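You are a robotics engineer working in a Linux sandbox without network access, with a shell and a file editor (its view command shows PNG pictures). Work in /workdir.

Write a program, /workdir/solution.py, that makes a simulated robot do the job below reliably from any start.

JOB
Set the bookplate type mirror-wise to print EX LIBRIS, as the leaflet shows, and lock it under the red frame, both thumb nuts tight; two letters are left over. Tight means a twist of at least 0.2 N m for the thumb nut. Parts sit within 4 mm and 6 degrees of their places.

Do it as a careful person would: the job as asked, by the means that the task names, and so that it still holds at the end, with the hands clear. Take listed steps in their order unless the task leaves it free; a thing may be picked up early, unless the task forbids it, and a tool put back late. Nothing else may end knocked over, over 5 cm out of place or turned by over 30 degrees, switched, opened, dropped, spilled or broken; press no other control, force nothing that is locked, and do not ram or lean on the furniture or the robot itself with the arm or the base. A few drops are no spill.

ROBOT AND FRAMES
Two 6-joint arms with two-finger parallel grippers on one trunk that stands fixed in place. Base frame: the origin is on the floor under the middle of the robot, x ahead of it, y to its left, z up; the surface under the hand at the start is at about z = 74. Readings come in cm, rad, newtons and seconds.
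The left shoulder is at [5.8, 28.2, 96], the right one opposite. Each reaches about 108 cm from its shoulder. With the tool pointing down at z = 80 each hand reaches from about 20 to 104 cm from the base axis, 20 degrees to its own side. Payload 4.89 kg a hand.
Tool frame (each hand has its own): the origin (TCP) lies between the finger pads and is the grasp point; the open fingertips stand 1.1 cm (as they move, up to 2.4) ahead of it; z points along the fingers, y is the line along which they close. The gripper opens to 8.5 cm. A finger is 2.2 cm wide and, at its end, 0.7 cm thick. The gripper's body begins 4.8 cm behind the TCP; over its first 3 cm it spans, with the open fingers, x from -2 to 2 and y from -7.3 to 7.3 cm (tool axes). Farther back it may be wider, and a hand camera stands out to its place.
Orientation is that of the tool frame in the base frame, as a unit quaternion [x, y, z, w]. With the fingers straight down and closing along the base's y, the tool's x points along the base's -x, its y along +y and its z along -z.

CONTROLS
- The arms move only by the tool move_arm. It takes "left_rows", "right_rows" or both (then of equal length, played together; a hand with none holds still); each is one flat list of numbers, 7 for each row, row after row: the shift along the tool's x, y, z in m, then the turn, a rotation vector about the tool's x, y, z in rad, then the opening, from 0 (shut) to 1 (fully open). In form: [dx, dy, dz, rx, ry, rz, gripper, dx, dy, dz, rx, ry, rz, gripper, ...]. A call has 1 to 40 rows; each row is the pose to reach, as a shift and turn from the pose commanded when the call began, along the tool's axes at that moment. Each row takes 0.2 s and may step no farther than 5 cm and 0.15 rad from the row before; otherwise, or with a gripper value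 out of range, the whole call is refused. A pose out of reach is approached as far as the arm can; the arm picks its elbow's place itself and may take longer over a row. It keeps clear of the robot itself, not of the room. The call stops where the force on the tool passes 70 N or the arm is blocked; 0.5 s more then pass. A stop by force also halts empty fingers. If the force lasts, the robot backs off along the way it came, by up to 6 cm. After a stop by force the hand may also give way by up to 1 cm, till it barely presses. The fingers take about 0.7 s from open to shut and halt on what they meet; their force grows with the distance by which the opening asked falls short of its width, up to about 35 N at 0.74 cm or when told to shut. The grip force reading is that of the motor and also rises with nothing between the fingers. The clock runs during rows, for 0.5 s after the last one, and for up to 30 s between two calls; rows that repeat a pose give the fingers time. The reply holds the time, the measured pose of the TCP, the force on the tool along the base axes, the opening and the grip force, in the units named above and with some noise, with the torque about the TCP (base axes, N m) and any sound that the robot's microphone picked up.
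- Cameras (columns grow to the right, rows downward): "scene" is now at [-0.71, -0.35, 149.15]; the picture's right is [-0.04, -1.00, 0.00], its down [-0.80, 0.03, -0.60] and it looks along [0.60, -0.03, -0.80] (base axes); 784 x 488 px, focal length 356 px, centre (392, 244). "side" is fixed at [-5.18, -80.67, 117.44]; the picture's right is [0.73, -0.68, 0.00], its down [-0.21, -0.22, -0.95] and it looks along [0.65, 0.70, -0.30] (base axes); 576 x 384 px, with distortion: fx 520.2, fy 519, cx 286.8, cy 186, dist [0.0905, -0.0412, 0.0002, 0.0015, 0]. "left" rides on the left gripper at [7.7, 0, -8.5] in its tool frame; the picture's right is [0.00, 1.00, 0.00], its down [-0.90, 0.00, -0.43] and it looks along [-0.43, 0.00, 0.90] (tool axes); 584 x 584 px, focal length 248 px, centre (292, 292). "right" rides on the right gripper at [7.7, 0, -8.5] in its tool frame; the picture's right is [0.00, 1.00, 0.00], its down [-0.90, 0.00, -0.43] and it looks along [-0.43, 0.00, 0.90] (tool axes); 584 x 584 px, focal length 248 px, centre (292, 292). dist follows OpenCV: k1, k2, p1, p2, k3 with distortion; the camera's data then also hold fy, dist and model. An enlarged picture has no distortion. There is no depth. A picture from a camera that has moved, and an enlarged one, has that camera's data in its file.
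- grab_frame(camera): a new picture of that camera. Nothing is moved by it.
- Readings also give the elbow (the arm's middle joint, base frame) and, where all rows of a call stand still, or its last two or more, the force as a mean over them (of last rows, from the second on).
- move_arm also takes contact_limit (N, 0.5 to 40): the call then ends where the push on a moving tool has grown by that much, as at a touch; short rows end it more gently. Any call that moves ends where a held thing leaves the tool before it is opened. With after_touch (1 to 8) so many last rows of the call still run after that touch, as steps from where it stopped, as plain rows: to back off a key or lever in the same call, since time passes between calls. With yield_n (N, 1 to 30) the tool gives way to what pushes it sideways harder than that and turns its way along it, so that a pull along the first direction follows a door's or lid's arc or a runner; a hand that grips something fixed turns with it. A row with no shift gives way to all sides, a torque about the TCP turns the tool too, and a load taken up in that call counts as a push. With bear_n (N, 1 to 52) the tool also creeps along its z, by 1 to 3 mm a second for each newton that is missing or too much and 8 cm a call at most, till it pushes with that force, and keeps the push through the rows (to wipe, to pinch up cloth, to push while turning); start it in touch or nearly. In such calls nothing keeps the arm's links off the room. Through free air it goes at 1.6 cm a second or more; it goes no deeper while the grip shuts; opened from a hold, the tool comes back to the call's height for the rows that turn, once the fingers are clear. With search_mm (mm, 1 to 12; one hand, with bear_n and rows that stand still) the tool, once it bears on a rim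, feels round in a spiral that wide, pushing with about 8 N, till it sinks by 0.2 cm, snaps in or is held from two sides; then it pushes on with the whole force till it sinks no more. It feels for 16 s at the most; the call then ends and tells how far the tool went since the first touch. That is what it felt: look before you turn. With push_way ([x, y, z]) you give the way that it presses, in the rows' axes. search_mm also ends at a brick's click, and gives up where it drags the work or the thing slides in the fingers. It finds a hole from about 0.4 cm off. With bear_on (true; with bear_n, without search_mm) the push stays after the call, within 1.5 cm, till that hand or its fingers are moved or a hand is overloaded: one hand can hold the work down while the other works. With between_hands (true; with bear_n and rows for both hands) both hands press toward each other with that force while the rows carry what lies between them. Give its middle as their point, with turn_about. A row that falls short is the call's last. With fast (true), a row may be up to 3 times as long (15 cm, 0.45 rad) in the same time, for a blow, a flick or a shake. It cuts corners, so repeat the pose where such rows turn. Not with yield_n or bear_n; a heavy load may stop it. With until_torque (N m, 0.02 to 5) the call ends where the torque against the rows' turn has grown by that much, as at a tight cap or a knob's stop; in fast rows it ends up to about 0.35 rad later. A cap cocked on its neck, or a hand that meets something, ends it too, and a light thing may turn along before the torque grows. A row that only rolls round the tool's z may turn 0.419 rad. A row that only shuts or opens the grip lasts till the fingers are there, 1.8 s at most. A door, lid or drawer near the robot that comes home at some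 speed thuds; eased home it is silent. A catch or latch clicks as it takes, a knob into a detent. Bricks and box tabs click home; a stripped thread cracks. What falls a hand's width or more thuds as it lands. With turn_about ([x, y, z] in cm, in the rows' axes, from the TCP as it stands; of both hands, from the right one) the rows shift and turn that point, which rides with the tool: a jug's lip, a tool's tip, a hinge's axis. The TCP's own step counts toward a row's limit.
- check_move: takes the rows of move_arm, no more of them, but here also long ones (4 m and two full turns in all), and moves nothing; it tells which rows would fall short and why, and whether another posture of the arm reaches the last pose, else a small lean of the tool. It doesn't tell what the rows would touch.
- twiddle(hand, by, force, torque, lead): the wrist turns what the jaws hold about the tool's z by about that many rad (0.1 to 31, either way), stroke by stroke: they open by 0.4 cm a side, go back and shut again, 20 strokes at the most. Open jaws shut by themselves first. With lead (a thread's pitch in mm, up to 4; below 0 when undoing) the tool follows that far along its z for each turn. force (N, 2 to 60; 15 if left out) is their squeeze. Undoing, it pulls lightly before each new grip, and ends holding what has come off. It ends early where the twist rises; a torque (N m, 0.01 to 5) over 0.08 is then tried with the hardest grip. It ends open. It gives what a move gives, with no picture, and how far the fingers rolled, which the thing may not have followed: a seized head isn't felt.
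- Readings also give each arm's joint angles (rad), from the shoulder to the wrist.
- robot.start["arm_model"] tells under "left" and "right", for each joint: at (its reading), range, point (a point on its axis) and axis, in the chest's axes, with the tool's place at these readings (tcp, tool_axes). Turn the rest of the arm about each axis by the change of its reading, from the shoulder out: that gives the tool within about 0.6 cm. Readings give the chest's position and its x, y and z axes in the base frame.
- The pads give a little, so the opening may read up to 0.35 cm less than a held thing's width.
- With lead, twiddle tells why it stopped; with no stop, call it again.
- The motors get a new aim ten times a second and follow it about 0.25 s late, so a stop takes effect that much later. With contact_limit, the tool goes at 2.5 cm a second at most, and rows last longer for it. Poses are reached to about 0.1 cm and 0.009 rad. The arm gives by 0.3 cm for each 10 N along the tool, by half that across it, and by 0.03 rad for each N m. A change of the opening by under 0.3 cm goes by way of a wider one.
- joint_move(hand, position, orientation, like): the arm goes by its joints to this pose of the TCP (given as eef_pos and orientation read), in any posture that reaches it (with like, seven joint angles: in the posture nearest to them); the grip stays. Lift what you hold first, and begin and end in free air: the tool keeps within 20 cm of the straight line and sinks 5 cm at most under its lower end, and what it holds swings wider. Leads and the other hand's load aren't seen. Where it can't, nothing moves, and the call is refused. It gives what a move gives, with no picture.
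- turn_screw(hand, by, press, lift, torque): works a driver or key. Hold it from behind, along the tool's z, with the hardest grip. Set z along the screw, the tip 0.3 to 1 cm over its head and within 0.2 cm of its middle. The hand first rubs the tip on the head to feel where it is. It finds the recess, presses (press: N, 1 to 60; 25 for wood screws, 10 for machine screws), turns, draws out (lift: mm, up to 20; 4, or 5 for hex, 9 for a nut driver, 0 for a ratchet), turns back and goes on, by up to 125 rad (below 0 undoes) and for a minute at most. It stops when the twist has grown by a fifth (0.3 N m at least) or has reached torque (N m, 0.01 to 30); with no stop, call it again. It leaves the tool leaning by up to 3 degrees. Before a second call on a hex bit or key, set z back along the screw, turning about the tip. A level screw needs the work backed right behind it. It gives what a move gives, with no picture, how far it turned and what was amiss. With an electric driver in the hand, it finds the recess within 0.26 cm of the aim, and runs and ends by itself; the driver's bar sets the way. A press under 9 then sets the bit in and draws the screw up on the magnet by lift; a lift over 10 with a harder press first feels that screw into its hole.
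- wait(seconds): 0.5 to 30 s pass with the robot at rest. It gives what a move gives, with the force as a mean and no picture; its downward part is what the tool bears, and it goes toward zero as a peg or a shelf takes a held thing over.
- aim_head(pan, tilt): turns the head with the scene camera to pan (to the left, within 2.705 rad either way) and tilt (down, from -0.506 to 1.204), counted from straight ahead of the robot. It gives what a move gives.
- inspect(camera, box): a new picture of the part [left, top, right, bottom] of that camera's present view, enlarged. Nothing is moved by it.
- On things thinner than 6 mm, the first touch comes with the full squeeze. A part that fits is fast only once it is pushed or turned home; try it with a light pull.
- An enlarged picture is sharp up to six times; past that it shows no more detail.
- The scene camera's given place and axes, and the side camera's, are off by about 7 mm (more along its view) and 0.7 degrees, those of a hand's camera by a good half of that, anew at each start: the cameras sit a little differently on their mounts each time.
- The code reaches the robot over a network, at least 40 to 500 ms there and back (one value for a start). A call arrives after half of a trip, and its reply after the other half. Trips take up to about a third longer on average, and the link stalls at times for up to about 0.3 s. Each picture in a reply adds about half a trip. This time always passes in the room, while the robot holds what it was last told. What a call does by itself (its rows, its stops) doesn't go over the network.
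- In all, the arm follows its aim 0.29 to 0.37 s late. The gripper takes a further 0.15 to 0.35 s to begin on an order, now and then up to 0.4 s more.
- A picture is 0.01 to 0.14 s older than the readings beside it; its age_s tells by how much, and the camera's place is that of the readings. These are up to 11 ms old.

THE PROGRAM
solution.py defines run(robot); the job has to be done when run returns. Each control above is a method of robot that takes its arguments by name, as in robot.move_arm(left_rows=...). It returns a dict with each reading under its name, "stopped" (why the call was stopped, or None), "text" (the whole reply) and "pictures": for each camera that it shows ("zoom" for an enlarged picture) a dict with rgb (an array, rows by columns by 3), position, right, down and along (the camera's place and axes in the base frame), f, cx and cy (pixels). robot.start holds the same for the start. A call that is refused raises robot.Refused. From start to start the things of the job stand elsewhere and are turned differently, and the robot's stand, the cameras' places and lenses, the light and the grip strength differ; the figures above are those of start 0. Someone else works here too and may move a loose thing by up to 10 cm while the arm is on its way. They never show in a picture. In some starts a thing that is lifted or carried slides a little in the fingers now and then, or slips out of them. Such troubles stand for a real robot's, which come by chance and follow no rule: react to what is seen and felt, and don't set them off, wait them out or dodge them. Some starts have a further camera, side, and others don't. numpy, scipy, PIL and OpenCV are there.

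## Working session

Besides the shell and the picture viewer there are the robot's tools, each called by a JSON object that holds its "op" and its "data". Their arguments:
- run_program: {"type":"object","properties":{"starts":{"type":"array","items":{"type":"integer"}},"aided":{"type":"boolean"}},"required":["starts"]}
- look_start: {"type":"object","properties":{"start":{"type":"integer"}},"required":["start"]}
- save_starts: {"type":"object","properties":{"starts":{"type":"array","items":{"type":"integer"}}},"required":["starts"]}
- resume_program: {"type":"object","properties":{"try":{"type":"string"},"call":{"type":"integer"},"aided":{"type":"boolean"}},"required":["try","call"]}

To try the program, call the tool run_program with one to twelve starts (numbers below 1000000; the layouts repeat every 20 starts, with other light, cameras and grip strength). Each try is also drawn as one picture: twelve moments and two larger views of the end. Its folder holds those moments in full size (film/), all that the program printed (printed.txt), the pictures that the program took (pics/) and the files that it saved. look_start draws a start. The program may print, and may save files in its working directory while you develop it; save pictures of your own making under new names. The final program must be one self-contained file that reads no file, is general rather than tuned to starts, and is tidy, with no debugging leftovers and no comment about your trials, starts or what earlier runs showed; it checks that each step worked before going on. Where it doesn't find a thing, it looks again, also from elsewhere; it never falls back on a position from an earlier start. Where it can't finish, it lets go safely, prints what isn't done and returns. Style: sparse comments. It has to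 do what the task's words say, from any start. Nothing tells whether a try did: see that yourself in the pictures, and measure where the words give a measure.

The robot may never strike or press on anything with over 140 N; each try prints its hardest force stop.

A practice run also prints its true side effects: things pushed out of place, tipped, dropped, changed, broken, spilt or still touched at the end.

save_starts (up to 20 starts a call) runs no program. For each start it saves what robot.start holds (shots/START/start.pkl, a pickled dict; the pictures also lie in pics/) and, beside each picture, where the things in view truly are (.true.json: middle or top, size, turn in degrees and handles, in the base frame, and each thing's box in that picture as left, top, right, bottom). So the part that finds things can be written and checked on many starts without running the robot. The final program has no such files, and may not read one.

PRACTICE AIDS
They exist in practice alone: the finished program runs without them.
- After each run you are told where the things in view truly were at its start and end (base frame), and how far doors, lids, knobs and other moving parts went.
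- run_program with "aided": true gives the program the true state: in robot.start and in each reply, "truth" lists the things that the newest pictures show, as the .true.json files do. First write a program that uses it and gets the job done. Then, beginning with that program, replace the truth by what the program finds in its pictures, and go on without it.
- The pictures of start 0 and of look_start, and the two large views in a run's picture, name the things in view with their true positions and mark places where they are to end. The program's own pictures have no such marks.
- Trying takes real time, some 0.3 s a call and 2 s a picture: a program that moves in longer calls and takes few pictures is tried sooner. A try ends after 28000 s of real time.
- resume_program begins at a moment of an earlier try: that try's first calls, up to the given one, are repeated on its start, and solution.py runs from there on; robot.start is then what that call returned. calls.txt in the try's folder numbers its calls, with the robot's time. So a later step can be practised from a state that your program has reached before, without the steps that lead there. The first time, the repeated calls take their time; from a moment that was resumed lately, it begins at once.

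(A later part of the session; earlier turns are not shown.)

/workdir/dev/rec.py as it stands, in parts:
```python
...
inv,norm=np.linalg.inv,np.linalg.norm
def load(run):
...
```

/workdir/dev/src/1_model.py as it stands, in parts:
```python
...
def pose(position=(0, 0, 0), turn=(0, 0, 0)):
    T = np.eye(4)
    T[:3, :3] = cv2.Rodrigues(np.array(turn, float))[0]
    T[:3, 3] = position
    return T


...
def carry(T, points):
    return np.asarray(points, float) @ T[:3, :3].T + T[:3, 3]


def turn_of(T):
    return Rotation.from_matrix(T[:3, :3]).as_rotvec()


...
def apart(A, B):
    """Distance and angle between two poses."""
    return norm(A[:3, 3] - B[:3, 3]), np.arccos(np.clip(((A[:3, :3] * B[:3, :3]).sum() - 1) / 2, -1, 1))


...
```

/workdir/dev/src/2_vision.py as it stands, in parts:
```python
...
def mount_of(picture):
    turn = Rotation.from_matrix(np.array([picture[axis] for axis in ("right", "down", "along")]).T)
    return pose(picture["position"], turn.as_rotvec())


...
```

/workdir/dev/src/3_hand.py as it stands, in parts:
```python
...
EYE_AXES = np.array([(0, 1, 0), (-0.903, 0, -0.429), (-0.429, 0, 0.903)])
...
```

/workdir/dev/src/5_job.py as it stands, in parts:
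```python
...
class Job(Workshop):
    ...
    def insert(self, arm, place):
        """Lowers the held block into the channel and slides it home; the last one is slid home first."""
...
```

{"op": "run_program", "data": {"starts": [41,44,45,48,52,58,59,40], "aided": true}}

```text
start 41: the program ran to its end; ended at 1977 s after 1076 calls; force stops 0; side effects: none; picture: runs/009_start41/film.png
truly, at the start (base frame, cm): type bed middle [72.4, -2.3, 76.6], turned -63.0 degrees; letter e block middle [80.9, 31.3, 75.4], turned -61.0 degrees; letter x block middle [61.1, -8.9, 75.4], turned 93.0 degrees; star block middle [79.9, 18.3, 75.4], turned -164.0 degrees; letter l block middle [63.8, 10.9, 74.8], turned -8.0 degrees; letter i block middle [86.4, 41.7, 75.4], turned -179.0 degrees; letter b block middle [52.2, 46.9, 75.4], turned 36.0 degrees; letter r block middle [77.7, 43.4, 75.0], turned 89.0 degrees; letter i block middle [50.4, 33.6, 75.4], turned -172.0 degrees; letter s block middle [84.1, 22.7, 75.4], turned 179.0 degrees; locking frame middle [76.2, -33.9, 76.3], turned -89.0 degrees; thumb nut middle [61.2, -26.0, 74.7], turned 126.0 degrees; thumb nut middle [51.2, -26.0, 74.7], turned -96.0 degrees; letter f block middle [68.0, 29.3, 76.2], turned -90.0 degrees; letter p block middle [75.0, 31.6, 76.2], turned -90.0 degrees; type board middle [71.5, 27.0, 74.5], turned -90.0 degrees
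truly, at the end (base frame, cm): type bed middle [72.4, -2.3, 76.6], turned -63.0 degrees; letter e block middle [75.5, -8.3, 76.8], turned -63.0 degrees; letter x block middle [74.6, -6.6, 76.8], turned 117.0 degrees; star block middle [55.0, -2.6, 75.4], turned 135.0 degrees; letter l block middle [63.8, 10.9, 74.8], turned -8.0 degrees; letter i block middle [86.4, 41.7, 75.4], turned -179.0 degrees; letter b block middle [52.2, 46.9, 75.4], turned 36.0 degrees; letter r block middle [77.7, 43.4, 75.0], turned 89.0 degrees; letter i block middle [50.4, 33.6, 75.4], turned -172.0 degrees; letter s block middle [84.1, 22.7, 75.4], turned 179.0 degrees; locking frame middle [76.2, -33.9, 76.3], turned -89.0 degrees; thumb nut middle [61.2, -26.0, 74.7], turned 126.0 degrees; thumb nut middle [51.2, -26.0, 74.7], turned -96.0 degrees
Looking again: letter 1 of the line is not in its place
Looking again: a part is not where it was
Looking again: letter 1 of the line is not in its place
Looking again: letter 1 of the line is not in its place
Looking again: letter 1 of the line is not in its place
Looking again: letter 1 of the line is not in its place
Looking again: letter 1 of the line is not in its place
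Looking again: letter 1 of the line is not in its place
Looking again: letter 1 of the line is not in its place
Looking again: letter 1 of the line is not in its place
Looking again: letter 1 of the line is not in its place
Looking again: letter 1 of the line is not in its place
Looking again: letter 1 of the line is not in its place
Not done: letters EX*LIBRIS are not set; the frame is not on; 2 thumb nut(s) not tight
t 1977.2 real 2656

start 44: the program ran to its end; ended at 1897 s after 705 calls; force stops 0; side effects: none; picture: runs/009_start44/film.png
truly, at the start (base frame, cm): type bed middle [62.4, -9.0, 76.6], turned -102.0 degrees; letter e block middle [70.7, 19.8, 75.4], turned -42.0 degrees; letter x block middle [75.3, 20.2, 75.4], turned -5.0 degrees; star block middle [36.4, 35.2, 75.4], turned -119.0 degrees; letter l block middle [54.1, 41.8, 75.4], turned 72.0 degrees; letter i block middle [73.6, 29.5, 75.4], turned 87.0 degrees; letter b block middle [47.0, 26.9, 75.4], turned 3.0 degrees; letter r block middle [51.8, 20.6, 75.4], turned 62.0 degrees; letter i block middle [53.0, 5.7, 75.4], turned 147.0 degrees; letter s block middle [41.2, 7.6, 75.4], turned -43.0 degrees; locking frame middle [64.5, -36.0, 76.3], turned -90.0 degrees; thumb nut middle [49.0, -14.6, 74.7], turned -6.0 degrees; thumb nut middle [52.7, -49.1, 75.3], turned -53.0 degrees; letter f block middle [58.0, 24.3, 76.2], turned -90.0 degrees; letter p block middle [65.0, 26.6, 76.2], turned -90.0 degrees; type board middle [61.5, 22.0, 74.5], turned -90.0 degrees
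truly, at the end (base frame, cm): type bed middle [62.3, -8.9, 76.6], turned -102.0 degrees; letter e block middle [60.9, -15.5, 76.8], turned -102.0 degrees; letter x block middle [61.3, -13.6, 76.8], turned -102.0 degrees; star block middle [61.7, -11.9, 76.8], turned 78.0 degrees; letter l block middle [62.0, -10.3, 76.8], turned -102.0 degrees; letter i block middle [63.3, -4.0, 76.8], turned 79.0 degrees; letter b block middle [62.6, -7.5, 76.8], turned -102.0 degrees; letter r block middle [63.0, -5.6, 76.8], turned -102.0 degrees; letter i block middle [62.3, -9.0, 76.8], turned 78.0 degrees; letter s block middle [63.7, -2.5, 76.8], turned -101.0 degrees; locking frame middle [62.3, -8.8, 77.6], turned 78.0 degrees; thumb nut middle [60.2, -18.6, 78.7], turned -33.0 degrees; thumb nut middle [64.4, 0.7, 78.7], turned -123.0 degrees
Looking again: the left arm did not get to its place
Looking again: a part is not where it was
Looking again: a part is not where it was
Looking again: a part is not where it was
Looking again: a part is not where it was
Looking again: the left arm did not get to its place
Looking again: the right arm did not get to its place
Looking again: a part is not where it was
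Looking again: the left arm did not get to its place
Looking again: a part is not where it was
Looking again: a part is not where it was
Looking again: the left arm did not get to its place
The forme is set and locked.
t 1896.9 real 2596

start 45: the program ran to its end; ended at 1333 s after 441 calls; force stops 0; side effects: none; picture: runs/009_start45/film.png
truly, at the start (base frame, cm): type bed middle [57.0, -3.1, 76.6], turned -16.0 degrees; letter e block middle [49.5, 41.2, 75.4], turned -11.0 degrees; letter x block middle [47.3, 13.9, 75.4], turned 33.0 degrees; star block middle [70.6, 15.4, 75.3], turned 99.0 degrees; letter l block middle [74.8, 31.1, 75.4], turned -38.0 degrees; letter i block middle [47.7, 7.7, 75.4], turned -62.0 degrees; letter b block middle [61.6, 45.1, 75.4], turned 60.0 degrees; letter r block middle [47.9, 35.2, 75.4], turned -148.0 degrees; letter i block middle [54.6, 5.0, 74.6], turned -103.0 degrees; letter s block middle [65.8, -14.7, 75.4], turned -31.0 degrees; locking frame middle [65.4, -37.1, 76.3], turned -87.0 degrees; thumb nut middle [58.6, -16.0, 74.7], turned -113.0 degrees; thumb nut middle [51.6, -34.7, 74.7], turned 49.0 degrees; letter f block middle [58.0, 24.3, 76.2], turned -90.0 degrees; letter p block middle [65.0, 26.6, 76.2], turned -90.0 degrees; type board middle [61.5, 22.0, 74.5], turned -90.0 degrees
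truly, at the end (base frame, cm): type bed middle [57.0, -3.2, 76.6], turned -16.0 degrees; letter e block middle [63.5, -5.0, 76.8], turned -16.0 degrees; letter x block middle [61.7, -4.5, 76.8], turned -16.0 degrees; star block middle [59.9, -4.0, 76.8], turned 164.0 degrees; letter l block middle [58.4, -3.6, 76.8], turned -16.0 degrees; letter i block middle [57.1, -3.2, 76.8], turned -16.0 degrees; letter b block middle [55.6, -2.8, 76.8], turned -16.0 degrees; letter r block middle [53.7, -2.2, 76.8], turned -16.0 degrees; letter i block middle [52.2, -1.8, 76.8], turned -16.0 degrees; letter s block middle [50.7, -1.4, 76.8], turned -16.0 degrees; locking frame middle [57.1, -3.1, 77.6], turned -16.0 degrees; thumb nut middle [66.5, -5.9, 78.7], turned -146.0 degrees; thumb nut middle [47.5, -0.5, 78.7], turned 71.0 degrees
The forme is set and locked.
t 1332.5 real 1718

start 48: the program ran to its end; ended at 1209 s after 416 calls; force stops 0; side effects: none; picture: runs/009_start48/film.png
truly, at the start (base frame, cm): type bed middle [52.7, 10.4, 76.6], turned 178.0 degrees; letter e block middle [77.9, 39.1, 75.4], turned -15.0 degrees; letter x block middle [53.8, 54.0, 75.4], turned -45.0 degrees; star block middle [78.8, 48.6, 75.4], turned 6.0 degrees; letter l block middle [73.9, 18.5, 75.4], turned -76.0 degrees; letter i block middle [68.4, 15.6, 75.4], turned -99.0 degrees; letter b block middle [55.7, 48.0, 75.4], turned 149.0 degrees; letter r block middle [74.6, 31.6, 75.4], turned -176.0 degrees; letter i block middle [73.8, 21.8, 75.8], turned 39.0 degrees; letter s block middle [71.9, 7.8, 75.4], turned 96.0 degrees; locking frame middle [66.8, -20.6, 76.3], turned -77.0 degrees; thumb nut middle [57.6, -0.8, 74.7],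 turned -132.0 degrees; thumb nut middle [80.3, -17.4, 74.7], turned 23.0 degrees; letter f block middle [63.0, 39.3, 76.2], turned -90.0 degrees; letter p block middle [70.0, 41.6, 76.2], turned -90.0 degrees; type board middle [66.5, 37.0, 74.5], turned -90.0 degrees
truly, at the end (base frame, cm): type bed middle [52.7, 10.3, 76.6], turned 178.0 degrees; letter e block middle [59.4, 10.1, 76.8], turned -2.0 degrees; letter x block middle [57.5, 10.2, 76.8], turned -2.0 degrees; star block middle [55.7, 10.2, 76.8], turned -2.0 degrees; letter l block middle [54.1, 10.3, 76.8], turned -2.0 degrees; letter i block middle [52.7, 10.4, 76.8], turned -2.0 degrees; letter b block middle [51.2, 10.4, 76.8], turned -2.0 degrees; letter r block middle [49.2, 10.5, 76.8], turned -2.0 degrees; letter i block middle [47.6, 10.6, 76.8], turned -2.0 degrees; letter s block middle [46.1, 10.6, 76.8], turned 177.0 degrees; locking frame middle [52.7, 10.3, 77.6], turned -3.0 degrees; thumb nut middle [62.6, 10.0, 78.7], turned -156.0 degrees; thumb nut middle [42.8, 10.7, 78.7], turned 54.0 degrees; letter f block middle [63.0, 39.3, 76.2], turned -90.0 degrees
Looking again: the left arm did not get to its place
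Looking again: the left arm did not get to its place
Looking again: the left arm did not get to its place
Looking again: the left arm did not get to its place
Looking again: the left arm did not get to its place
Looking again: the left arm did not get to its place
Looking again: the left arm did not get to its place
The forme is set and locked.
t 1208.9 real 1617

start 52: the program ran to its end; ended at 998 s after 471 calls; force stops 0; side effects: none; picture: runs/009_start52/film.png
truly, at the start (base frame, cm): type bed middle [58.3, -1.3, 76.6], turned 94.0 degrees; letter e block middle [70.2, 2.9, 75.4], turned -20.0 degrees; letter x block middle [62.7, 23.6, 75.0], turned 11.0 degrees; star block middle [61.6, 29.3, 75.4], turned 65.0 degrees; letter l block middle [83.5, 19.6, 75.4], turned -73.0 degrees; letter i block middle [56.6, 39.9, 75.4], turned -14.0 degrees; letter b block middle [65.8, 37.6, 75.8], turned -6.0 degrees; letter r block middle [68.3, 43.8, 75.4], turned 52.0 degrees; letter i block middle [84.2, 28.5, 75.4], turned -6.0 degrees; letter s block middle [74.0, 39.4, 75.3], turned -174.0 degrees; locking frame middle [73.5, -36.1, 76.3], turned -94.0 degrees; thumb nut middle [84.6, -39.7, 74.7], turned -34.0 degrees; thumb nut middle [54.3, -20.2, 74.7], turned -133.0 degrees; letter f block middle [68.0, 24.3, 76.2], turned -90.0 degrees; letter p block middle [75.0, 26.6, 76.2], turned -90.0 degrees; type board middle [71.5, 22.0, 74.5], turned -90.0 degrees
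truly, at the end (base frame, cm): type bed middle [58.3, -1.3, 76.6], turned 94.0 degrees; letter e block middle [58.7, -8.0, 76.8], turned -87.0 degrees; letter x block middle [58.6, -6.1, 76.8], turned 93.0 degrees; star block middle [58.5, -4.3, 76.8], turned -87.0 degrees; letter l block middle [58.4, -2.8, 76.8], turned -87.0 degrees; letter i block middle [56.6, 39.9, 75.4], turned -14.0 degrees; letter b block middle [70.6, 39.2, 74.9], turned -88.0 degrees; letter r block middle [68.3, 43.8, 75.4], turned 52.0 degrees; letter i block middle [58.3, -1.4, 76.8], turned -87.0 degrees; letter s block middle [74.0, 39.4, 75.3], turned -174.0 degrees; locking frame middle [73.5, -36.1, 76.3], turned -94.0 degrees; thumb nut middle [84.6, -39.7, 74.7], turned -34.0 degrees; thumb nut middle [54.3, -20.2, 74.7], turned -133.0 degrees
Looking again: a part slipped out of the fingers
Looking again: the left arm did not get to its place
Looking again: a part slipped out of the fingers
Looking again: a part is not where it was
Looking again: a way to grip a part was not found
Looking again: a way to grip a part was not found
Looking again: a way to grip a part was not found
Looking again: a way to grip a part was not found
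Looking again: a way to grip a part was not found
Looking again: a way to grip a part was not found
Looking again: a way to grip a part was not found
Looking again: a way to grip a part was not found
Looking again: a way to grip a part was not found
Not done: letters BRIS are not set; the frame is not on; 2 thumb nut(s) not tight
t 997.5 real 1331

start 58: the program ran to its end; ended at 1307 s after 514 calls; force stops 0; side effects: none; picture: runs/009_start58/film.png
truly, at the start (base frame, cm): type bed middle [54.5, 3.5, 76.6], turned 21.0 degrees; letter e block middle [48.2, 31.3, 75.4], turned 22.0 degrees; letter x block middle [73.9, 53.3, 75.4], turned -62.0 degrees; star block middle [69.5, 54.7, 75.4], turned 15.0 degrees; letter l block middle [55.1, 34.6, 75.4], turned 46.0 degrees; letter i block middle [58.4, 15.7, 74.6], turned -150.0 degrees; letter b block middle [45.5, 15.2, 75.4], turned 5.0 degrees; letter r block middle [56.5, 45.4, 75.4], turned -176.0 degrees; letter i block middle [79.6, 32.5, 75.4], turned -128.0 degrees; letter s block middle [75.9, 19.3, 75.3], turned 99.0 degrees; locking frame middle [68.0, -23.7, 76.3], turned -88.0 degrees; thumb nut middle [59.0, -32.1, 75.5], turned 152.0 degrees; thumb nut middle [77.9, -27.2, 74.7], turned 174.0 degrees; letter f block middle [63.0, 34.3, 76.2], turned -90.0 degrees; letter p block middle [70.0, 36.6, 76.2], turned -90.0 degrees; type board middle [66.5, 32.0, 74.5], turned -90.0 degrees
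truly, at the end (base frame, cm): type bed middle [54.4, 3.5, 76.6], turned 21.0 degrees; letter e block middle [48.2, 1.1, 76.8], turned -159.0 degrees; letter x block middle [49.9, 1.8, 76.8], turned 21.0 degrees; star block middle [51.6, 2.5, 76.8], turned 21.0 degrees; letter l block middle [53.1, 3.0, 76.8], turned -159.0 degrees; letter i block middle [59.1, 5.4, 76.8], turned -159.0 degrees; letter b block middle [55.8, 4.1, 76.8], turned -159.0 degrees; letter r block middle [57.6, 4.8, 76.8], turned -159.0 degrees; letter i block middle [54.4, 3.5, 76.8], turned -159.0 degrees; letter s block middle [60.5, 5.9, 76.8], turned -159.0 degrees; locking frame middle [54.4, 3.6, 77.6], turned -159.0 degrees; thumb nut middle [45.2, -0.1, 78.7], turned 147.0 degrees; thumb nut middle [63.6, 7.1, 78.7], turned 148.0 degrees
Looking again: a thumb nut is not down and tight
The forme is set and locked.
t 1307.3 real 1635

start 59: the program ran to its end; ended at 1038 s after 379 calls; force stops 0; side effects: none; picture: runs/009_start59/film.png
truly, at the start (base frame, cm): type bed middle [65.9, 2.8, 76.6], turned 33.0 degrees; letter e block middle [67.4, 42.0, 75.4], turned 45.0 degrees; letter x block middle [56.8, 33.1, 75.4], turned 52.0 degrees; star block middle [85.0, 19.9, 75.4], turned 102.0 degrees; letter l block middle [89.3, 38.0, 75.4], turned 156.0 degrees; letter i block middle [90.1, 32.9, 75.4], turned 43.0 degrees; letter b block middle [61.7, 21.3, 75.4], turned -14.0 degrees; letter r block middle [56.6, 23.2, 75.4], turned 94.0 degrees; letter i block middle [64.5, 15.8, 75.4], turned -100.0 degrees; letter s block middle [82.3, 7.9, 75.4], turned 108.0 degrees; locking frame middle [78.6, -30.0, 76.3], turned -83.0 degrees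; thumb nut middle [52.8, -21.3, 74.7], turned -26.0 degrees; thumb nut middle [79.1, -11.8, 74.7], turned -115.0 degrees; letter f block middle [73.0, 34.3, 76.2], turned -90.0 degrees; frame rest middle [75.6, -30.3, 75.0], turned -83.0 degrees; type board middle [76.5, 32.0, 74.5], turned -90.0 degrees
truly, at the end (base frame, cm): type bed middle [65.9, 2.8, 76.6], turned 33.0 degrees; letter e block middle [60.3, -0.9, 76.8], turned -147.0 degrees; letter x block middle [61.9, 0.1, 76.8], turned 33.0 degrees; star block middle [63.4, 1.1, 76.8], turned -147.0 degrees; letter l block middle [64.7, 1.9, 76.8], turned -147.0 degrees; letter i block middle [70.2, 5.5, 76.8], turned 33.0 degrees; letter b block middle [67.2, 3.6, 76.8], turned -147.0 degrees; letter r block middle [68.8, 4.6, 76.8], turned -147.0 degrees; letter i block middle [65.9, 2.7, 76.8], turned -147.0 degrees; letter s block middle [71.4, 6.3, 76.8], turned -147.0 degrees; locking frame middle [66.0, 2.8, 77.6], turned 33.0 degrees; thumb nut middle [74.2, 8.2, 78.7], turned -19.0 degrees; thumb nut middle [57.6, -2.7, 78.7], turned -131.0 degrees
The forme is set and locked.
t 1038.1 real 1350

start 40: the program ran to its end; ended at 1418 s after 525 calls; force stops 0; side effects: none; picture: runs/009_start40/film.png
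truly, at the start (base frame, cm): type bed middle [51.5, -9.8, 76.6], turned -178.0 degrees; letter e block middle [72.5, 18.7, 75.4], turned 99.0 degrees; letter x block middle [46.9, 27.7, 75.4], turned -7.0 degrees; star block middle [52.0, 15.4, 75.4], turned 14.0 degrees; letter l block middle [52.1, 4.4, 75.4], turned 6.0 degrees; letter i block middle [68.1, -9.3, 75.4], turned -115.0 degrees; letter b block middle [72.0, 22.9, 75.4], turned 59.0 degrees; letter r block middle [67.0, 0.2, 75.4], turned 5.0 degrees; letter i block middle [52.4, 23.7, 74.6], turned 146.0 degrees; letter s block middle [61.5, 6.9, 76.2], turned -131.0 degrees; locking frame middle [65.3, -41.4, 76.3], turned -87.0 degrees; thumb nut middle [51.6, -33.7, 74.7], turned -151.0 degrees; thumb nut middle [58.8, -31.2, 75.5], turned 45.0 degrees; bookplate leaflet middle [83.8, -13.4, 87.3], turned -89.0 degrees; letter p block middle [65.0, 21.6, 76.2], turned -90.0 degrees; letter f block middle [58.0, 19.3, 76.2], turned -90.0 degrees
truly, at the end (base frame, cm): type bed middle [51.5, -9.8, 76.6], turned -178.0 degrees; letter e block middle [58.2, -9.7, 76.8], turned 2.0 degrees; letter x block middle [56.3, -9.7, 76.8], turned 2.0 degrees; star block middle [54.5, -9.8, 76.8], turned 2.0 degrees; letter l block middle [52.9, -9.8, 76.8], turned 2.0 degrees; letter i block middle [51.5, -9.9, 76.8], turned 2.0 degrees; letter b block middle [50.0, -9.9, 76.8], turned 2.0 degrees; letter r block middle [48.0, -10.0, 76.8], turned 2.0 degrees; letter i block middle [46.4, -10.0, 76.8], turned -178.0 degrees; letter s block middle [44.9, -10.0, 76.8], turned -178.0 degrees; locking frame middle [51.4, -9.8, 77.6], turned 1.0 degrees; thumb nut middle [41.6, -10.1, 78.7], turned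 -149.0 degrees; thumb nut middle [61.4, -9.5, 78.7], turned 79.0 degrees
Looking again: a part is not where it was
The forme is set and locked.
t 1418.1 real 1787
```

```bash
cd /workdir; for s in 7 12 18 19 100 101 102 103 104 105 106 107 108 109 110 111 112 113; do echo "$s: $(grep -v ^seed /tmp/fake_$s.out | sort | uniq -c | cut -c6-70 | tr '\n' ';')"; done; echo; grep -h -B2 "TROUBLE the .* arm did" runs/009_start{44,48,52}/dev.txt | cut -c1-220 | head -50; grep -h "TROUBLE letter" -B1 runs/009_start41/dev.txt | head -9 | cut -c1-200
```

```text
7:  1 The forme is set and locked.; 1 t 781.1999999999999 real 62;
12:  1 The forme is set and locked.; 1 t 838.8 real 114;
18:  1 The forme is set and locked.; 1 t 866.3999999999997 real 169;
19:  1 The forme is set and locked.; 1 t 775.3999999999999 real 87;
100:  1 Not done: letters IS are not set; the frame is not on; 2 thumb; 1 t 1346.0000000000043 real 351;
101:  1 The forme is set and locked.; 1 t 1048.2000000000014 real 117;
102:  1 The forme is set and locked.; 1 t 892.4000000000002 real 76;
103:  1 The forme is set and locked.; 1 t 978.6000000000007 real 79;
104:  1 Not done: letters *LIBRIS are not set; the frame is not on; 2 ; 1 t 1232.600000000007 real 338;
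105:  1 Not done: letters IS are not set; the frame is not on; 2 thumb; 1 t 1282.200000000007 real 330;
106:  1 Not done: letters EX*LIBRIS are not set; the frame is not on; ; 1 t 1194.000000000007 real 220;
107:  1 Not done: letters S are not set; the frame is not on; 2 thumb ; 1 t 1409.8000000000093 real 253;
108:  1 The forme is set and locked.; 1 t 936.6000000000006 real 78;
109:  1 The forme is set and locked.; 1 t 849.3999999999999 real 59;
110:  1 Not done: letters IS are not set; the frame is not on; 2 thumb; 1 t 1321.8000000000072 real 266;
111:  1 The forme is set and locked.; 1 t 995.4000000000008 real 59;
112:  1 The forme is set and locked.; 1 t 1010.8000000000008 real 93;
113:  1 The forme is set and locked.; 1 t 968.4000000000004 real 88;

 330   feel14 short 0.35 [-0.02 -0.03  0.35] F [-2.4, -1.2, 9.4] 
 332   feel16 short 0.30 [-0.03 -0.02  0.3 ] F [-4.9, 1.4, 18.6] 
 334  TROUBLE the left arm did not get to its place
--
1234  > start_nut #496
1234   > search #496 a thumb nut
1267  TROUBLE the left arm did not get to its place
--
1273  > start_nut #512
1273   > search #512 a thumb nut
1331  TROUBLE the right arm did not get to its place
--
1408  > start_nut #567
1408   > search #567 a thumb nut
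1432  TROUBLE the left arm did not get to its place
--
1584  > start_nut #643
1584   > search #643 a thumb nut
1605  TROUBLE the left arm did not get to its place
--
   0   > survey #0
  26  TROUBLE the left arm did not get to its place
  26   > survey #13
  44  TROUBLE the left arm did not get to its place
--
 124  found bed(52,10,0|0.00) frame(66,-20,0|0.92) board(66,37,0|0.79) rest(64,-21,0|0.80) P(70,41,0|0.85) *(78,48,0|0.89) R(74,31,0|0.84) E(77,39,0|0.86) F(63,39,0|0.85) X(53,54,0|0.88) I(74,22,90|0.80) B(55,48,0|0.84) 
 124  > set_block #58
 157  TROUBLE the left arm did not get to its place
--
 162  found bed(52,10,0|0.00) frame(66,-20,0|0.92) board(66,37,0|0.79) rest(64,-21,0|0.80) P(70,41,0|0.85) *(78,48,0|0.89) R(74,31,0|0.84) E(77,39,0|0.86) F(63,39,0|0.85) X(53,54,0|0.88) I(74,22,90|0.80) B(55,48,0|0.84) 
 162  > set_block #69
 176  TROUBLE the left arm did not get to its place
--
 236   check_line #101 E-0.05+0.03+1|0.63
 236  > set_block #101
 241  TROUBLE the left arm did not get to its place
--
 245  found bed(52,10,0|0.78) frame(66,-20,0|0.92) board(66,37,0|0.79) rest(64,-21,0|0.80) P(70,41,0|0.85) *(78,48,0|0.89) R(74,31,0|0.84) F(63,39,0|0.85) X(53,54,0|0.88) I(74,22,90|0.80) B(55,48,0|0.84) S(71,7,0|0.82) L
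 245  > set_block #110
 258  TROUBLE the left arm did not get to its place
 258   > survey #111
 262  TROUBLE the left arm did not get to its place
--
 639   feel14 short 0.36 [ 0.01 -0.01  0.36] F [-0.9, 2.9, 15.4] 
 640   feel16 short 0.35 [ 0.01 -0.04  0.35] F [-2.5, 0.8, 20.7] 
 643  TROUBLE the left arm did not get to its place
 159   check_line #67 E-0.05-0.01+0|0.43
 159  TROUBLE letter 1 of the line is not in its place
--
 320   check_line #154 E-0.07-0.04-1|0.42
 320  TROUBLE letter 1 of the line is not in its place
--
 483   check_line #246 E-0.09+0.00-0|0.39
 483  TROUBLE letter 1 of the line is not in its place
--
```

```bash
cd /workdir; for s in 45 58 59; do sed -n '/> lay_frame/,$p' runs/009_start$s/dev.txt | grep -vE "> pick|exam1" | cut -c1-170; echo; done | head -130
```

```text
 822  > lay_frame #352
 841    exam2 #359 0.96 frame@[ 65.42 -37.17  76.34] tilt1 yaw-87.3 q0.96 | true lockin err[ 0.02 -0.07  0.04] tilt0 yaw-87.0
 845    feel6 short -0.10 [ 0.1  0.  -0.1] F [-0.1, 0.2, 0.0] 
 847    align [-0.01  0.    0.02] 0.12
 854   hold #364 [-0.01  0.06 -0.04] [ 0.02 -1.08  0.02] w 4.99 q0.95 | true lockin err[0.08 0.05 0.04] tilt1 yaw-16.0
 854   check_bed #365 bed[-0.  0.  0.][ 0.    0.   -0.17]|0.80
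 859   feel6 short -0.09 [ 0.05 -0.12 -0.08] F [-0.2, 0.2, -1.4] 
 865   align [-0.08 -0.09 -0.01] 0.43
 870   feel5 short 0.26 [0.08 0.05 0.27] F [0.7, -0.6, 0.1] stop
 874   check_bed #376 forme[0.07 0.03 0.  ][-0.  0. -0.]|0.80
 874  > start_nut #376
 886    exam2 #381 0.83 nut@[ 58.66 -15.9   74.69] tilt0 yaw2.9 q0.88 | true thumb  err[ 0.06  0.1  -0.01] tilt0 yaw-113.0
 895    feel6 short 0.02 [ 0.04 -0.04  0.02] F [0.3, -0.2, -0.2] 
 901    align [-0.04  0.02  0.02] 0.47
 906   hold #390 [ 0.03  0.04 -0.17] [-0.03 -1.54  0.  ] w 2.8 q0.85 | true thumb  err[ 0.18  0.13 -0.17] tilt1 yaw-116.0
 906   check_bed #391 forme[-0.09  0.04  0.  ][-0.   -0.   -0.04]|0.67
 911   feel6 short -0.01 [-0.01  0.05 -0.02] F [-1.3, -0.1, 0.4] 
 916   align [-0.01 -0.07  0.01] 0.25
 918   feel5 short 0.55 [-0.02  0.04  0.55] F [0.2, -0.1, 0.3] stop
 920   feel7 short 0.51 [0.05 0.05 0.51] F [0.4, 0.2, 0.4] stop
 923   feel9 short -0.05 [ 0.07 -0.03 -0.06] F [5.2, 0.9, -2.3] stop
 925   > tighten_nut #401
 931    align [-0.02 -0.04  0.03] 0.26
 999    twiddle None 18.326 [[66.58, -5.87, 81.37]] 2.707 
1064    twiddle None 15.708 [[66.59, -5.85, 81.32]] 2.7 
1102    twiddle the twist at the wrist rose to the torque asked for 4.59 [[66.54, -5.88, 81.36]] 0.147 
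1104    check_bed #410 forme[ 0.02 -0.07  0.  ][-0.   -0.   -0.13]|0.75
1104  nuts {9.9: np.float64(3.777043926336688)}
1104  > start_nut #410
1114    exam2 #414 0.85 nut@[ 51.71 -34.64  74.69] tilt0 yaw9.6 q0.87 | true thumb  err[ 0.11  0.06 -0.01] tilt0 yaw49.0
1122    feel6 short -0.03 [ 0.05 -0.   -0.03] F [-0.2, 0.2, -0.6] 
1127    align [0.02 0.01 0.03] 0.08
1133   hold #422 [ 0.03 -0.03 -0.09] [ 0.01 -0.92 -0.01] w 2.76 q0.81 | true thumb  err[ 0.03  0.05 -0.11] tilt0 yaw99.0
1133   check_bed #423 forme[-0.03  0.01  0.  ][-0.  -0.   0.1]|0.74
1138   feel6 short -0.06 [ 0.01  0.01 -0.06] F [-0.5, 0.9, -0.6] 
1142   align [0.   0.02 0.02] 0.17
1145   feel5 short 0.07 [-0.01  0.01  0.07] F [-0.1, 0.8, 0.5] stop
1146   > tighten_nut #430
1152    align [-0.02 -0.02  0.02] 0.33
1219    twiddle None 18.5 [[47.48, -0.46, 81.46]] 2.573 
1284    twiddle None 15.708 [[47.45, -0.5, 81.35]] 2.564 
1322    twiddle the twist at the wrist rose to the torque asked for 4.136 [[47.41, -0.51, 81.4]] -0.274 
1325    check_bed #439 forme[-0.   -0.05  0.  ][-0.    0.    0.07]|0.75
1325  nuts {9.9: np.float64(3.777043926336688), -9.9: np.float64(3.7659770718930474)}

 773  > lay_frame #403
 791    exam2 #411 0.95 frame@[ 67.98 -23.69  76.45] tilt1 yaw-88.1 q0.96 | true lockin err[-0.02  0.01  0.15] tilt0 yaw-88.0
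 796    feel6 short -0.00 [ 0.    0.06 -0.  ] F [0.5, 0.7, -0.1] 
 800    align [ 0.02 -0.03 -0.  ] 0.16
 807   hold #419 [ 0.    0.02 -0.04] [-0.   1.   0.2] w 4.96 q0.87 | true lockin err[ 0.01 -0.06  0.12] tilt1 yaw-159.0
 807   check_bed #420 bed[0.02 0.02 0.  ][ 0.   -0.    0.13]|0.75
 810   feel6 short -0.05 [-0.06  0.02 -0.04] F [-1.4, 0.0, -0.7] 
 815   align [-0.07  0.01 -0.01] 0.26
 819   feel5 short 0.33 [0.07 0.07 0.33] F [-0.5, -0.2, 0.6] stop
 824   check_bed #431 forme[ 0.01 -0.04  0.  ][ 0.   -0.   -0.03]|0.87
 824  > start_nut #431
 834    exam2 #436 0.74 nut@[ 59.01 -32.09  75.44] tilt0 yaw6.3 q0.74 | true thumb  err[ 0.01  0.01 -0.06] tilt0 yaw152.0
 839    feel6 short -0.03 [-0.   -0.01 -0.04] F [0.1, -0.3, -0.5] 
 844    align [0.02 0.02 0.  ] 0.29
 850   hold #444 [0.01 0.01 0.  ] [-0.01 -0.65 -0.  ] w 2.59 q0.84 | true thumb  err[ 0.05  0.06 -0.09] tilt0 yaw178.0
 850   check_bed #445 forme[-0.04  0.06  0.  ][ 0.   -0.   -0.14]|0.74
 853   feel6 short -0.02 [-0.01  0.04 -0.02] F [-0.9, -0.4, -1.0] 
 858   align [0.01 0.04 0.  ] 0.30
 860   feel5 short 0.08 [ 0.02 -0.05  0.08] F [0.0, 0.9, -3.5] stop
 862   > tighten_nut #453
 866    align [-0.05  0.03  0.02] 0.16
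 932    twiddle None 18.151 [[45.22, -0.04, 81.59]] 2.665 
 998    twiddle None 15.708 [[45.2, -0.08, 81.56]] 2.649 
1038    twiddle the grip shut on nothing 4.416 [[45.01, 0.05, 81.81]] 0.023 
1040    check_bed #462 forme[0.07 0.02 0.  ][ 0.   -0.    0.09]|0.72
1040  TROUBLE a thumb nut is not down and tight
1040   > survey #462
1047  found forme(54,3,0|0.72) board(66,32,0|0.69) rest(65,-23,0|0.71) P(70,36,0|0.86) F(63,34,0|0.89) nut(77,-27,0|0.81) front 28.0 back 94.7
1047   > tighten_nut #471
1065    feel6 short 0.12 [0.05 0.08 0.12] F [-0.6, -0.2, -0.7] 
1069    align [-0.05 -0.02 -0.05] 0.31
1085    twiddle the twist at the wrist rose to the torque asked for 0.89 [[45.18, -0.07, 81.01]] -0.042 
1088    check_bed #482 forme[ 0.   -0.04 -0.  ][0.   0.   0.14]|0.78
1088  nuts {9.9: np.float64(3.8644529535145864)}
1088  > start_nut #482
1098    exam2 #487 0.82 nut@[ 77.96 -27.19  74.67] tilt0 yaw-4.8 q0.88 | true thumb  err[ 0.06  0.01 -0.03] tilt0 yaw174.0
1105    feel6 short -0.03 [ 0.02  0.02 -0.03] F [0.9, 0.3, -0.2] 
1110    align [ 0.01 -0.01  0.  ] 0.35
1116   hold #496 [ 0.05 -0.01 -0.09] [ 0.02 -0.5  -0.01] w 2.6 q0.89 | true thumb  err[ 0.12  0.06 -0.16] tilt0 yaw178.0
1116   check_bed #497 forme[ 0.03  0.01 -0.  ][ 0.   -0.   -0.08]|0.86
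1119   feel6 short 0.12 [-0.07 -0.03  0.12] F [0.2, 0.3, -0.5] 
1124   align [ 0.05 -0.01 -0.02] 0.35
1126   feel5 short -0.02 [ 0.08  0.04 -0.02] F [4.4, 0.6, -2.8] stop
1128   > tighten_nut #505
1131    align [ 0.01  0.04 -0.03] 0.11
1197    twiddle None 18.151 [[63.64, 7.05, 81.38]] 2.599 
1261    twiddle None 15.708 [[63.61, 7.08, 81.23]] 2.588 
1298    twiddle the twist at the wrist rose to the torque asked for 4.171 [[63.65, 7.13, 81.22]] -0.124 
1300    check_bed #512 forme[-0.   -0.02 -0.  ][ 0.   -0.    0.23]|0.73
1300  nuts {9.9: np.float64(3.8644529535145864), -9.9: np.float64(3.8204059583299568)}

 559  > lay_frame #286
 576    exam2 #293 0.95 frame@[ 78.58 -30.07  76.44] tilt1 yaw-83.4 q0.96 | true lockin err[-0.02 -0.07  0.14] tilt0 yaw-83.0
 579    feel6 short -0.15 [ 0.07  0.1  -0.15] F [0.5, -0.3, 0.0] 
 584    align [-0.06  0.04 -0.03] 0.18
 592   hold #302 [ 0.03  0.04 -0.05] [0.02 1.26 0.12] w 4.99 q0.82 | true lockin err[-0.04 -0.07  0.06] tilt1 yaw34.0
 592   check_bed #303 bed[0.01 0.   0.  ][ 0.   -0.    0.11]|0.75
 596   feel6 short 0.04 [0.   0.04 0.03] F [0.0, 0.2, -1.5] 
 601   align [ 0.02 -0.08 -0.07] 0.24
 604   feel5 short 0.28 [ 0.11 -0.    0.28] F [-0.2, 0.7, 4.1] 
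 609   check_bed #314 forme[-0.09 -0.    0.  ][-0.   -0.   -0.11]|0.82
 609  > start_nut #314
 618    exam2 #319 0.73 nut@[ 79.14 -11.83  74.66] tilt0 yaw2.3 q0.73 | true thumb  err[ 0.04 -0.03 -0.04] tilt0 yaw-115.0
 623    feel6 short 0.09 [-0.1  -0.07  0.09] F [0.3, 0.1, 0.2] 
 628    align [-0.01  0.06 -0.01] 0.35
 633   hold #327 [ 0.08 -0.03 -0.07] [0.04 0.8  0.01] w 2.8 q0.85 | true thumb  err[ 0.14  0.06 -0.14] tilt0 yaw-99.0
 633   check_bed #328 forme[ 0.04 -0.    0.  ][ 0.   -0.    0.17]|0.82
 636   feel6 short -0.08 [ 0.07 -0.12 -0.09] F [-0.3, 0.2, -1.1] 
 641   align [ 0.02 -0.    0.01] 0.33
 643   feel5 short 0.06 [0.   0.03 0.06] F [3.6, -0.5, -0.1] 
 644   > tighten_nut #336
 649    align [ 0.03 -0.07  0.04] 0.47
 716    twiddle None 18.5 [[57.64, -2.72, 81.46]] 2.649 
 780    twiddle None 15.708 [[57.66, -2.71, 81.29]] 2.646 
 816    twiddle the twist at the wrist rose to the torque asked for 4.206 [[57.7, -2.66, 81.27]] -0.047 
 819    check_bed #345 forme[ 0.02 -0.01  0.  ][-0.    0.   -0.24]|0.77
 819  nuts {9.9: np.float64(3.820524013420581)}
 819  > start_nut #345
 828    exam2 #350 0.84 nut@[ 52.79 -21.3   74.71] tilt0 yaw3.5 q0.84 | true thumb  err[-0.01  0.    0.01] tilt0 yaw-26.0
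 835    feel6 short -0.07 [ 0.22 -0.21 -0.06] F [0.0, 0.6, 0.3] 
 840    align [0.05 0.05 0.06] 0.53
 846   hold #359 [ 0.05 -0.04 -0.16] [ 0.04 -1.48 -0.  ] w 2.6 q0.82 | true thumb  err[ 0.1   0.06 -0.13] tilt1 yaw12.0
 846   check_bed #360 forme[ 0.03  0.04 -0.  ][-0.    0.   -0.07]|0.78
 849   feel6 short -0.01 [ 0.03  0.11 -0.01] F [0.1, -0.4, -1.1] 
 854   align [-0.09  0.04 -0.02] 0.36
```

```bash
cd /workdir; cat > /tmp/c4.py <<'E'
import sys; sys.path.insert(0,'/workdir/dev')
from rec import *
for run in ['009_start48','009_start44','009_start41','009_start58']:
    start,R,P=load(run); last=start
    for i,(n,k,r) in enumerate(R):
        if n=='move_arm':
            h='left' if 'left_rows' in k else 'right'
            T=lambda r:S.pose(r[h+'_eef_pos'],Rotation.from_quat(r[h+'_orientation']).as_rotvec())
            row=np.reshape(k[h+'_rows'],(-1,7))[-1]; G=T(last)@S.pose(row[:3]*100,row[3:6]); d=S.apart(G,T(r))
            extra=[l for l in r['text'].split('\n') if not l.startswith(('t:','left_','right_','chest','head','truth','truly'))]
            if (d[0]>0.55 or d[1]>0.04) and not r['stopped'] and run<'009_start49': print(run[-2:],i+1,h,'%.2f %.3f'%d,T(r)[:3,3],T(r)[:3,2],np.array(r[h+'_joint angles']),str(extra)[:170])
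        if 'left_eef_pos' in r: last=r
    for h in('left','right'):
        D=np.array([e['pic']['position']-S.carry(e['T'],S.EYE) for e in P if e['cam']==h])
        if len(D): print(h,np.median(D,0),np.percentile(norm(D-np.median(D,0),axis=1),[50,90,99,100]))
E
python /tmp/c4.py
```

```text
48 13 left 0.65 0.006 [53.35 -1.79 89.98] [-0.3   0.   -0.96] [0.48 0.58 0.   1.41 1.72 1.44 0.46] ["left joints allow a turn about the tool's z of: [3.491, -2.443]"]
48 23 left 0.69 0.005 [53.79 21.02 89.65] [-0.29  0.   -0.96] [0.13 0.34 0.   1.77 1.82 1.53 0.13] ["left joints allow a turn about the tool's z of: [3.142, -2.793]"]
48 61 left 0.69 0.007 [81.73 37.66 85.12] [-0.  0. -1.] [-0.12  0.77  0.    1.26  2.02  1.57 -0.48] ["left joints allow a turn about the tool's z of: [2.443, -3.491]"]
48 70 left 0.75 0.008 [82.82 38.03 84.74] [ 0.  0. -1.] [-0.12  0.8   0.    1.22  2.01  1.57 -0.47] ["left joints allow a turn about the tool's z of: [2.443, -3.491]"]
48 102 left 0.69 0.011 [56.79 50.77 85.35] [ 0.    0.01 -1.  ] [-0.43  0.28  0.    2.07  2.35  1.58 -1.15] ["left joints allow a turn about the tool's z of: [1.745, -4.189]"]
48 111 left 0.66 0.004 [57.66 50.35 85.2 ] [-0.  0. -1.] [-0.42  0.3   0.    2.04  2.34  1.57 -1.15] ["left joints allow a turn about the tool's z of: [1.92, -4.189]"]
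48 112 left 0.60 0.002 [ 41.95  56.58 111.84] [ 0. -0. -1.] [-0.74 -0.3   0.    1.89  1.58  1.57 -0.74] ["left joints allow a turn about the tool's z of: [2.269, -3.665]"]
left [-0.13 -0.1  -0.14] [0.03 0.13 0.21 0.21]
right [ 0.14  0.11 -0.  ] [0.02 0.04 0.06 0.06]
44 27 right 0.82 0.006 [63.95  2.59 90.49] [-0.29  0.01 -0.96] [0.43 0.79 0.   1.04 1.55 1.45 0.41] ["right joints allow a turn about the tool's z of: [2.618, -3.316]"]
44 42 left 0.68 0.009 [74.13 16.72 84.65] [ 0.01  0.01 -1.  ] [ 0.17  0.7   0.    1.4   2.1   1.58 -0.71] ["left joints allow a turn about the tool's z of: [2.269, -3.665]"]
44 144 left 0.91 0.008 [62.21 -9.83 83.16] [ 0.    0.02 -1.  ] [ 0.58  0.81  0.    1.24  2.04  1.59 -1.2 ] ["left joints allow a turn about the tool's z of: [1.745, -4.189]"]
44 395 right 0.55 0.003 [ 42.31 -55.56 111.87] [-0. -0. -1.] [-0.71 -0.31  0.    1.89  1.58  1.57 -0.71] ["right joints allow a turn about the tool's z of: [3.665, -2.269]"]
44 451 right 0.59 0.003 [ 69.87 -29.94  94.16] [ 0. -0. -1.] [-0.02  0.43  0.    1.56  2.    1.57 -1.42] ["right joints allow a turn about the tool's z of: [4.363, -1.571]"]
44 503 left 0.68 0.008 [41.71 11.13 93.85] [-0.   -0.01 -1.  ] [ 0.42  0.04  0.    2.08  2.12  1.57 -1.41] ["left joints allow a turn about the tool's z of: [1.571, -4.363]"]
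44 527 right 0.59 0.003 [41.35 -6.1  93.66] [-0.  0. -1.] [ 0.52  0.12  0.    2.    2.11  1.57 -1.42] ["right joints allow a turn about the tool's z of: [4.363, -1.571]"]
44 529 right 0.60 0.002 [ 69.18 -29.96  94.28] [-0. -0. -1.] [-0.02  0.42  0.    1.58  2.    1.57 -1.42] ["right joints allow a turn about the tool's z of: [4.363, -1.571]"]
44 572 left 0.62 0.008 [68.21 10.93 94.16] [ 0.  0. -1.] [ 0.27  0.53  0.    1.41  1.95  1.57 -1.43] ["left joints allow a turn about the tool's z of: [1.571, -4.363]"]
44 617 left 0.58 0.002 [68.38 10.81 93.86] [-0.  0. -1.] [ 0.27  0.54  0.    1.4   1.94  1.57 -1.44] ["left joints allow a turn about the tool's z of: [1.571, -4.363]"]
44 646 left 0.69 0.003 [44.26 36.04 93.73] [ 0. -0. -1.] [-0.2  -0.18  0.    2.28  2.11  1.57 -1.39] ["left joints allow a turn about the tool's z of: [1.571, -4.363]"]
44 671 right 0.58 0.007 [ 69.84 -30.05  93.65] [-0.01  0.   -1.  ] [-0.02  0.44  0.    1.57  2.    1.57 -1.42] ["right joints allow a turn about the tool's z of: [4.363, -1.571]"]
left [-0.06 -0.04 -0.08] [0.03 0.05 0.05 0.06]
right [ 0.13  0.01 -0.02] [0.02 0.04 0.05 0.05]
41 921 left 0.57 0.008 [74.86 -1.15 88.33] [-0.  0. -1.] [ 0.39  0.87  0.    0.98  1.85  1.57 -0.1 ] ["left joints allow a turn about the tool's z of: [2.967, -3.142]"]
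left [-0.04 -0.1  -0.1 ] [0.03 0.04 0.06 0.06]
right [ 0.15  0.09 -0.  ] [0.02 0.04 0.04 0.04]
left [-0.05 -0.07 -0.09] [0.03 0.05 0.06 0.07]
right [ 0.14  0.06 -0.01] [0.03 0.05 0.07 0.08]
```

```bash
cd /workdir; cat > /tmp/c4.py <<'E'
import sys; sys.path.insert(0,'/workdir/dev')
from rec import *
for run in ['009_start48','009_start45']:
    start,R,P=load(run)
    E=[e for e in P if e['cam']=='left']; D=np.array([e['pic']['position']-S.carry(e['T'],S.EYE) for e in E]); m=np.median(D,0)
    for e,d in list(zip(E,D))[:26]:
        M=inv(e['T'])@S.mount_of(e['pic']); 
        print(e['n'],d,e['T'][:3,3],e['T'][:3,0],'%.3f'%e['pic']['age_s'],S.turn_of(M@inv(S.pose(turn=Rotation.from_matrix(S.EYE_AXES.T).as_rotvec())))*57.3)
    print()
E
python /tmp/c4.py
```

```text
12 [-0.15 -0.12 -0.11] [54.25 20.4  89.56] [-0.96 -0.    0.3 ] 0.039 [ 0.04 -0.16 -0.06]
33 [-0.14 -0.11 -0.14] [54.22 20.64 90.05] [-0.96 -0.    0.29] 0.030 [ 0.06 -0.11 -0.  ]
35 [-0.15 -0.09 -0.11] [53.75 -1.69 90.03] [-0.96  0.01  0.3 ] 0.044 [ 0.07 -0.01 -0.14]
37 [-0.09 -0.2  -0.13] [52.3   8.16 89.99] [-0.26 -0.96  0.1 ] 0.056 [ 0.05 -0.01 -0.05]
39 [-0.11 -0.08 -0.16] [44.95  9.47 89.82] [-0.96  0.   -0.29] 0.034 [ 0.07 -0.06 -0.14]
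41 [-0.07 -0.   -0.11] [52.08 10.58 89.87] [-0.27  0.96  0.1 ] 0.029 [-0.05 -0.08 -0.04]
43 [-0.13 -0.1  -0.1 ] [52.21  9.51 85.17] [-1.    0.   -0.01] 0.041 [ 0.08 -0.06 -0.13]
80 [-0.14 -0.09 -0.17] [82.42 37.31 84.6 ] [-0.94  0.34  0.  ] 0.054 [ 0.07 -0.19 -0.18]
83 [-0.14 -0.08 -0.15] [77.31 39.29 81.  ] [-0.97  0.25 -0.  ] 0.050 [-0.06 -0.12 -0.13]
89 [-0.13 -0.07 -0.14] [59.02  9.99 84.07] [-1.    0.04  0.  ] 0.032 [ 0.1  -0.1  -0.07]
90 [-0.13 -0.07 -0.14] [59.02  9.99 84.07] [-1.    0.04  0.  ] 0.056 [ 0.1  -0.1  -0.07]
101 [-0.15 -0.11 -0.15] [59.35  9.98 84.55] [-1.    0.04  0.  ] 0.045 [-0.04 -0.13 -0.05]
121 [-0.13 -0.07 -0.13] [56.95 50.59 84.96] [-0.75  0.66  0.  ] 0.054 [-0.03 -0.13 -0.08]
123 [-0.07 -0.05 -0.14] [53.9  54.56 80.82] [-0.7   0.71 -0.  ] 0.053 [ 0.03 -0.08 -0.04]
132 [-0.14 -0.1  -0.15] [57.12  9.98 84.06] [-1.    0.03  0.  ] 0.030 [ 0.01 -0.17 -0.03]
133 [-0.14 -0.09 -0.15] [57.12  9.98 84.06] [-1.    0.03  0.  ] 0.028 [ 0.01 -0.17 -0.03]
144 [-0.11 -0.09 -0.16] [57.2  10.05 84.89] [-1.    0.04  0.02] 0.040 [ 0.   -0.1  -0.05]
146 [-0.14 -0.12 -0.17] [83.7  49.01 84.87] [-1.   -0.02  0.  ] 0.053 [ 0.09 -0.14 -0.14]
148 [-0.14 -0.09 -0.14] [78.6  48.39 80.68] [-0.99 -0.11  0.  ] 0.049 [-0.02 -0.14 -0.1 ]
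154 [-0.14 -0.11 -0.13] [55.29 10.53 84.17] [-1.    0.04 -0.01] 0.026 [ 0.04 -0.05 -0.05]
155 [-0.14 -0.11 -0.13] [55.29 10.53 84.17] [-1.    0.04 -0.01] 0.043 [ 0.04 -0.06 -0.05]
166 [-0.13 -0.12 -0.16] [55.29 10.27 84.85] [-1.    0.04  0.01] 0.046 [-0.   -0.09 -0.19]
168 [-0.05 -0.   -0.15] [74.71 13.97 84.84] [-0.18  0.98  0.  ] 0.039 [ 0.03 -0.2  -0.06]
171 [-0.07 -0.04 -0.09] [73.88 18.94 80.69] [-0.24  0.97 -0.  ] 0.037 [ 0.02 -0.15 -0.11]
180 [-0.12 -0.07 -0.16] [53.73 10.16 83.79] [-1.    0.03 -0.  ] 0.038 [-0.   -0.09  0.02]
181 [-0.12 -0.07 -0.16] [53.73 10.16 83.79] [-1.    0.03 -0.  ] 0.036 [-0.   -0.08  0.02]

12 [-0.09  0.01 -0.09] [58.77  7.46 90.03] [-0.96 -0.    0.3 ] 0.021 [-0.03 -0.32 -0.05]
14 [-0.09 -0.04 -0.05] [ 58.79 -14.48  89.96] [-0.96  0.01  0.29] 0.027 [-0.05 -0.19 -0.06]
16 [-0.05 -0.01 -0.08] [56.81 -4.97 89.99] [-0.27 -0.96  0.1 ] 0.026 [ 0.15 -0.17 -0.02]
18 [-0.04 -0.02 -0.08] [49.66 -3.72 89.89] [-0.96 -0.01 -0.29] 0.043 [-0.11 -0.22 -0.13]
20 [-0.06 -0.04 -0.08] [56.99 -2.3  89.92] [-0.26  0.96  0.1 ] 0.036 [-0.1  -0.14 -0.09]
22 [-0.04 -0.03 -0.07] [56.89 -3.64 85.2 ] [-1.  0. -0.] 0.046 [-0.08 -0.18 -0.03]
42 [-0.04 -0.02 -0.06] [54.47 40.4  85.11] [-0.98  0.2  -0.  ] 0.022 [-0.08 -0.18 -0.01]
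45 [-0.04 -0.04 -0.07] [49.09 41.36 80.83] [-0.98  0.19 -0.  ] 0.051 [-0.12 -0.14 -0.07]
53 [-0.05 -0.   -0.08] [63.33 -4.74 83.87] [-0.96  0.27 -0.  ] 0.036 [ 0.01 -0.21 -0.04]
54 [-0.05 -0.   -0.08] [63.33 -4.74 83.87] [-0.96  0.27 -0.  ] 0.034 [ 0.01 -0.21 -0.04]
65 [-0.08 -0.02 -0.08] [63.27 -4.86 84.74] [-0.96  0.27  0.01] 0.045 [ 0.01 -0.16 -0.14]
67 [-0.07 -0.01 -0.11] [51.12 16.86 84.93] [-0.78 -0.63  0.  ] 0.049 [ 0.07 -0.35  0.02]
70 [-0.07 -0.02 -0.09] [47.1  13.87 80.74] [-0.84 -0.55 -0.  ] 0.048 [ 0.07 -0.31  0.01]
78 [-0.06 -0.02 -0.07] [61.52 -4.38 84.08] [-0.96  0.27  0.  ] 0.052 [-0.08 -0.16  0.01]
79 [-0.06 -0.02 -0.07] [61.52 -4.38 84.08] [-0.96  0.27  0.  ] 0.037 [-0.07 -0.15  0.01]
90 [-0.04 -0.04 -0.08] [61.62 -4.27 84.84] [-0.96  0.27 -0.01] 0.046 [-0.04 -0.24 -0.12]
92 [-0.07 -0.01 -0.05] [75.43 14.46 84.96] [-0.98  0.2   0.  ] 0.037 [-0.03 -0.25 -0.13]
95 [-0.06 -0.03 -0.09] [70.54 15.52 80.33] [-0.99 -0.16  0.  ] 0.045 [ 0.03 -0.24 -0.12]
103 [-0.05 -0.05 -0.08] [42.79 20.02 79.4 ] [-1.    0.   -0.01] 0.042 [-0.1  -0.21 -0.06]
109 [-0.07 -0.02 -0.07] [47.5  18.9  84.93] [-0.98  0.22  0.01] 0.023 [-0.14 -0.27 -0.12]
112 [-0.08 -0.02 -0.07] [47.03 20.08 79.34] [-0.71 -0.    0.7 ] 0.039 [ 0.02 -0.23 -0.1 ]
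119 [-0.03 -0.02 -0.04] [41.74 19.99 79.4 ] [-0.76 -0.   -0.64] 0.038 [-0.07 -0.19 -0.04]
125 [-0.05 -0.03 -0.1 ] [47.69 18.87 84.96] [-0.98  0.22  0.  ] 0.043 [-0.1  -0.19 -0.12]
128 [-0.03 -0.02 -0.1 ] [43.1  20.65 80.79] [ 0.01  1.   -0.  ] 0.044 [-0.24 -0.01 -0.05]
136 [-0.06 -0.04 -0.08] [59.55 -3.61 84.  ] [-0.96  0.27 -0.  ] 0.038 [-0.11 -0.17 -0.12]
137 [-0.05 -0.04 -0.07] [59.55 -3.61 84.  ] [-0.96  0.27 -0.  ] 0.023 [-0.11 -0.17 -0.11]
```

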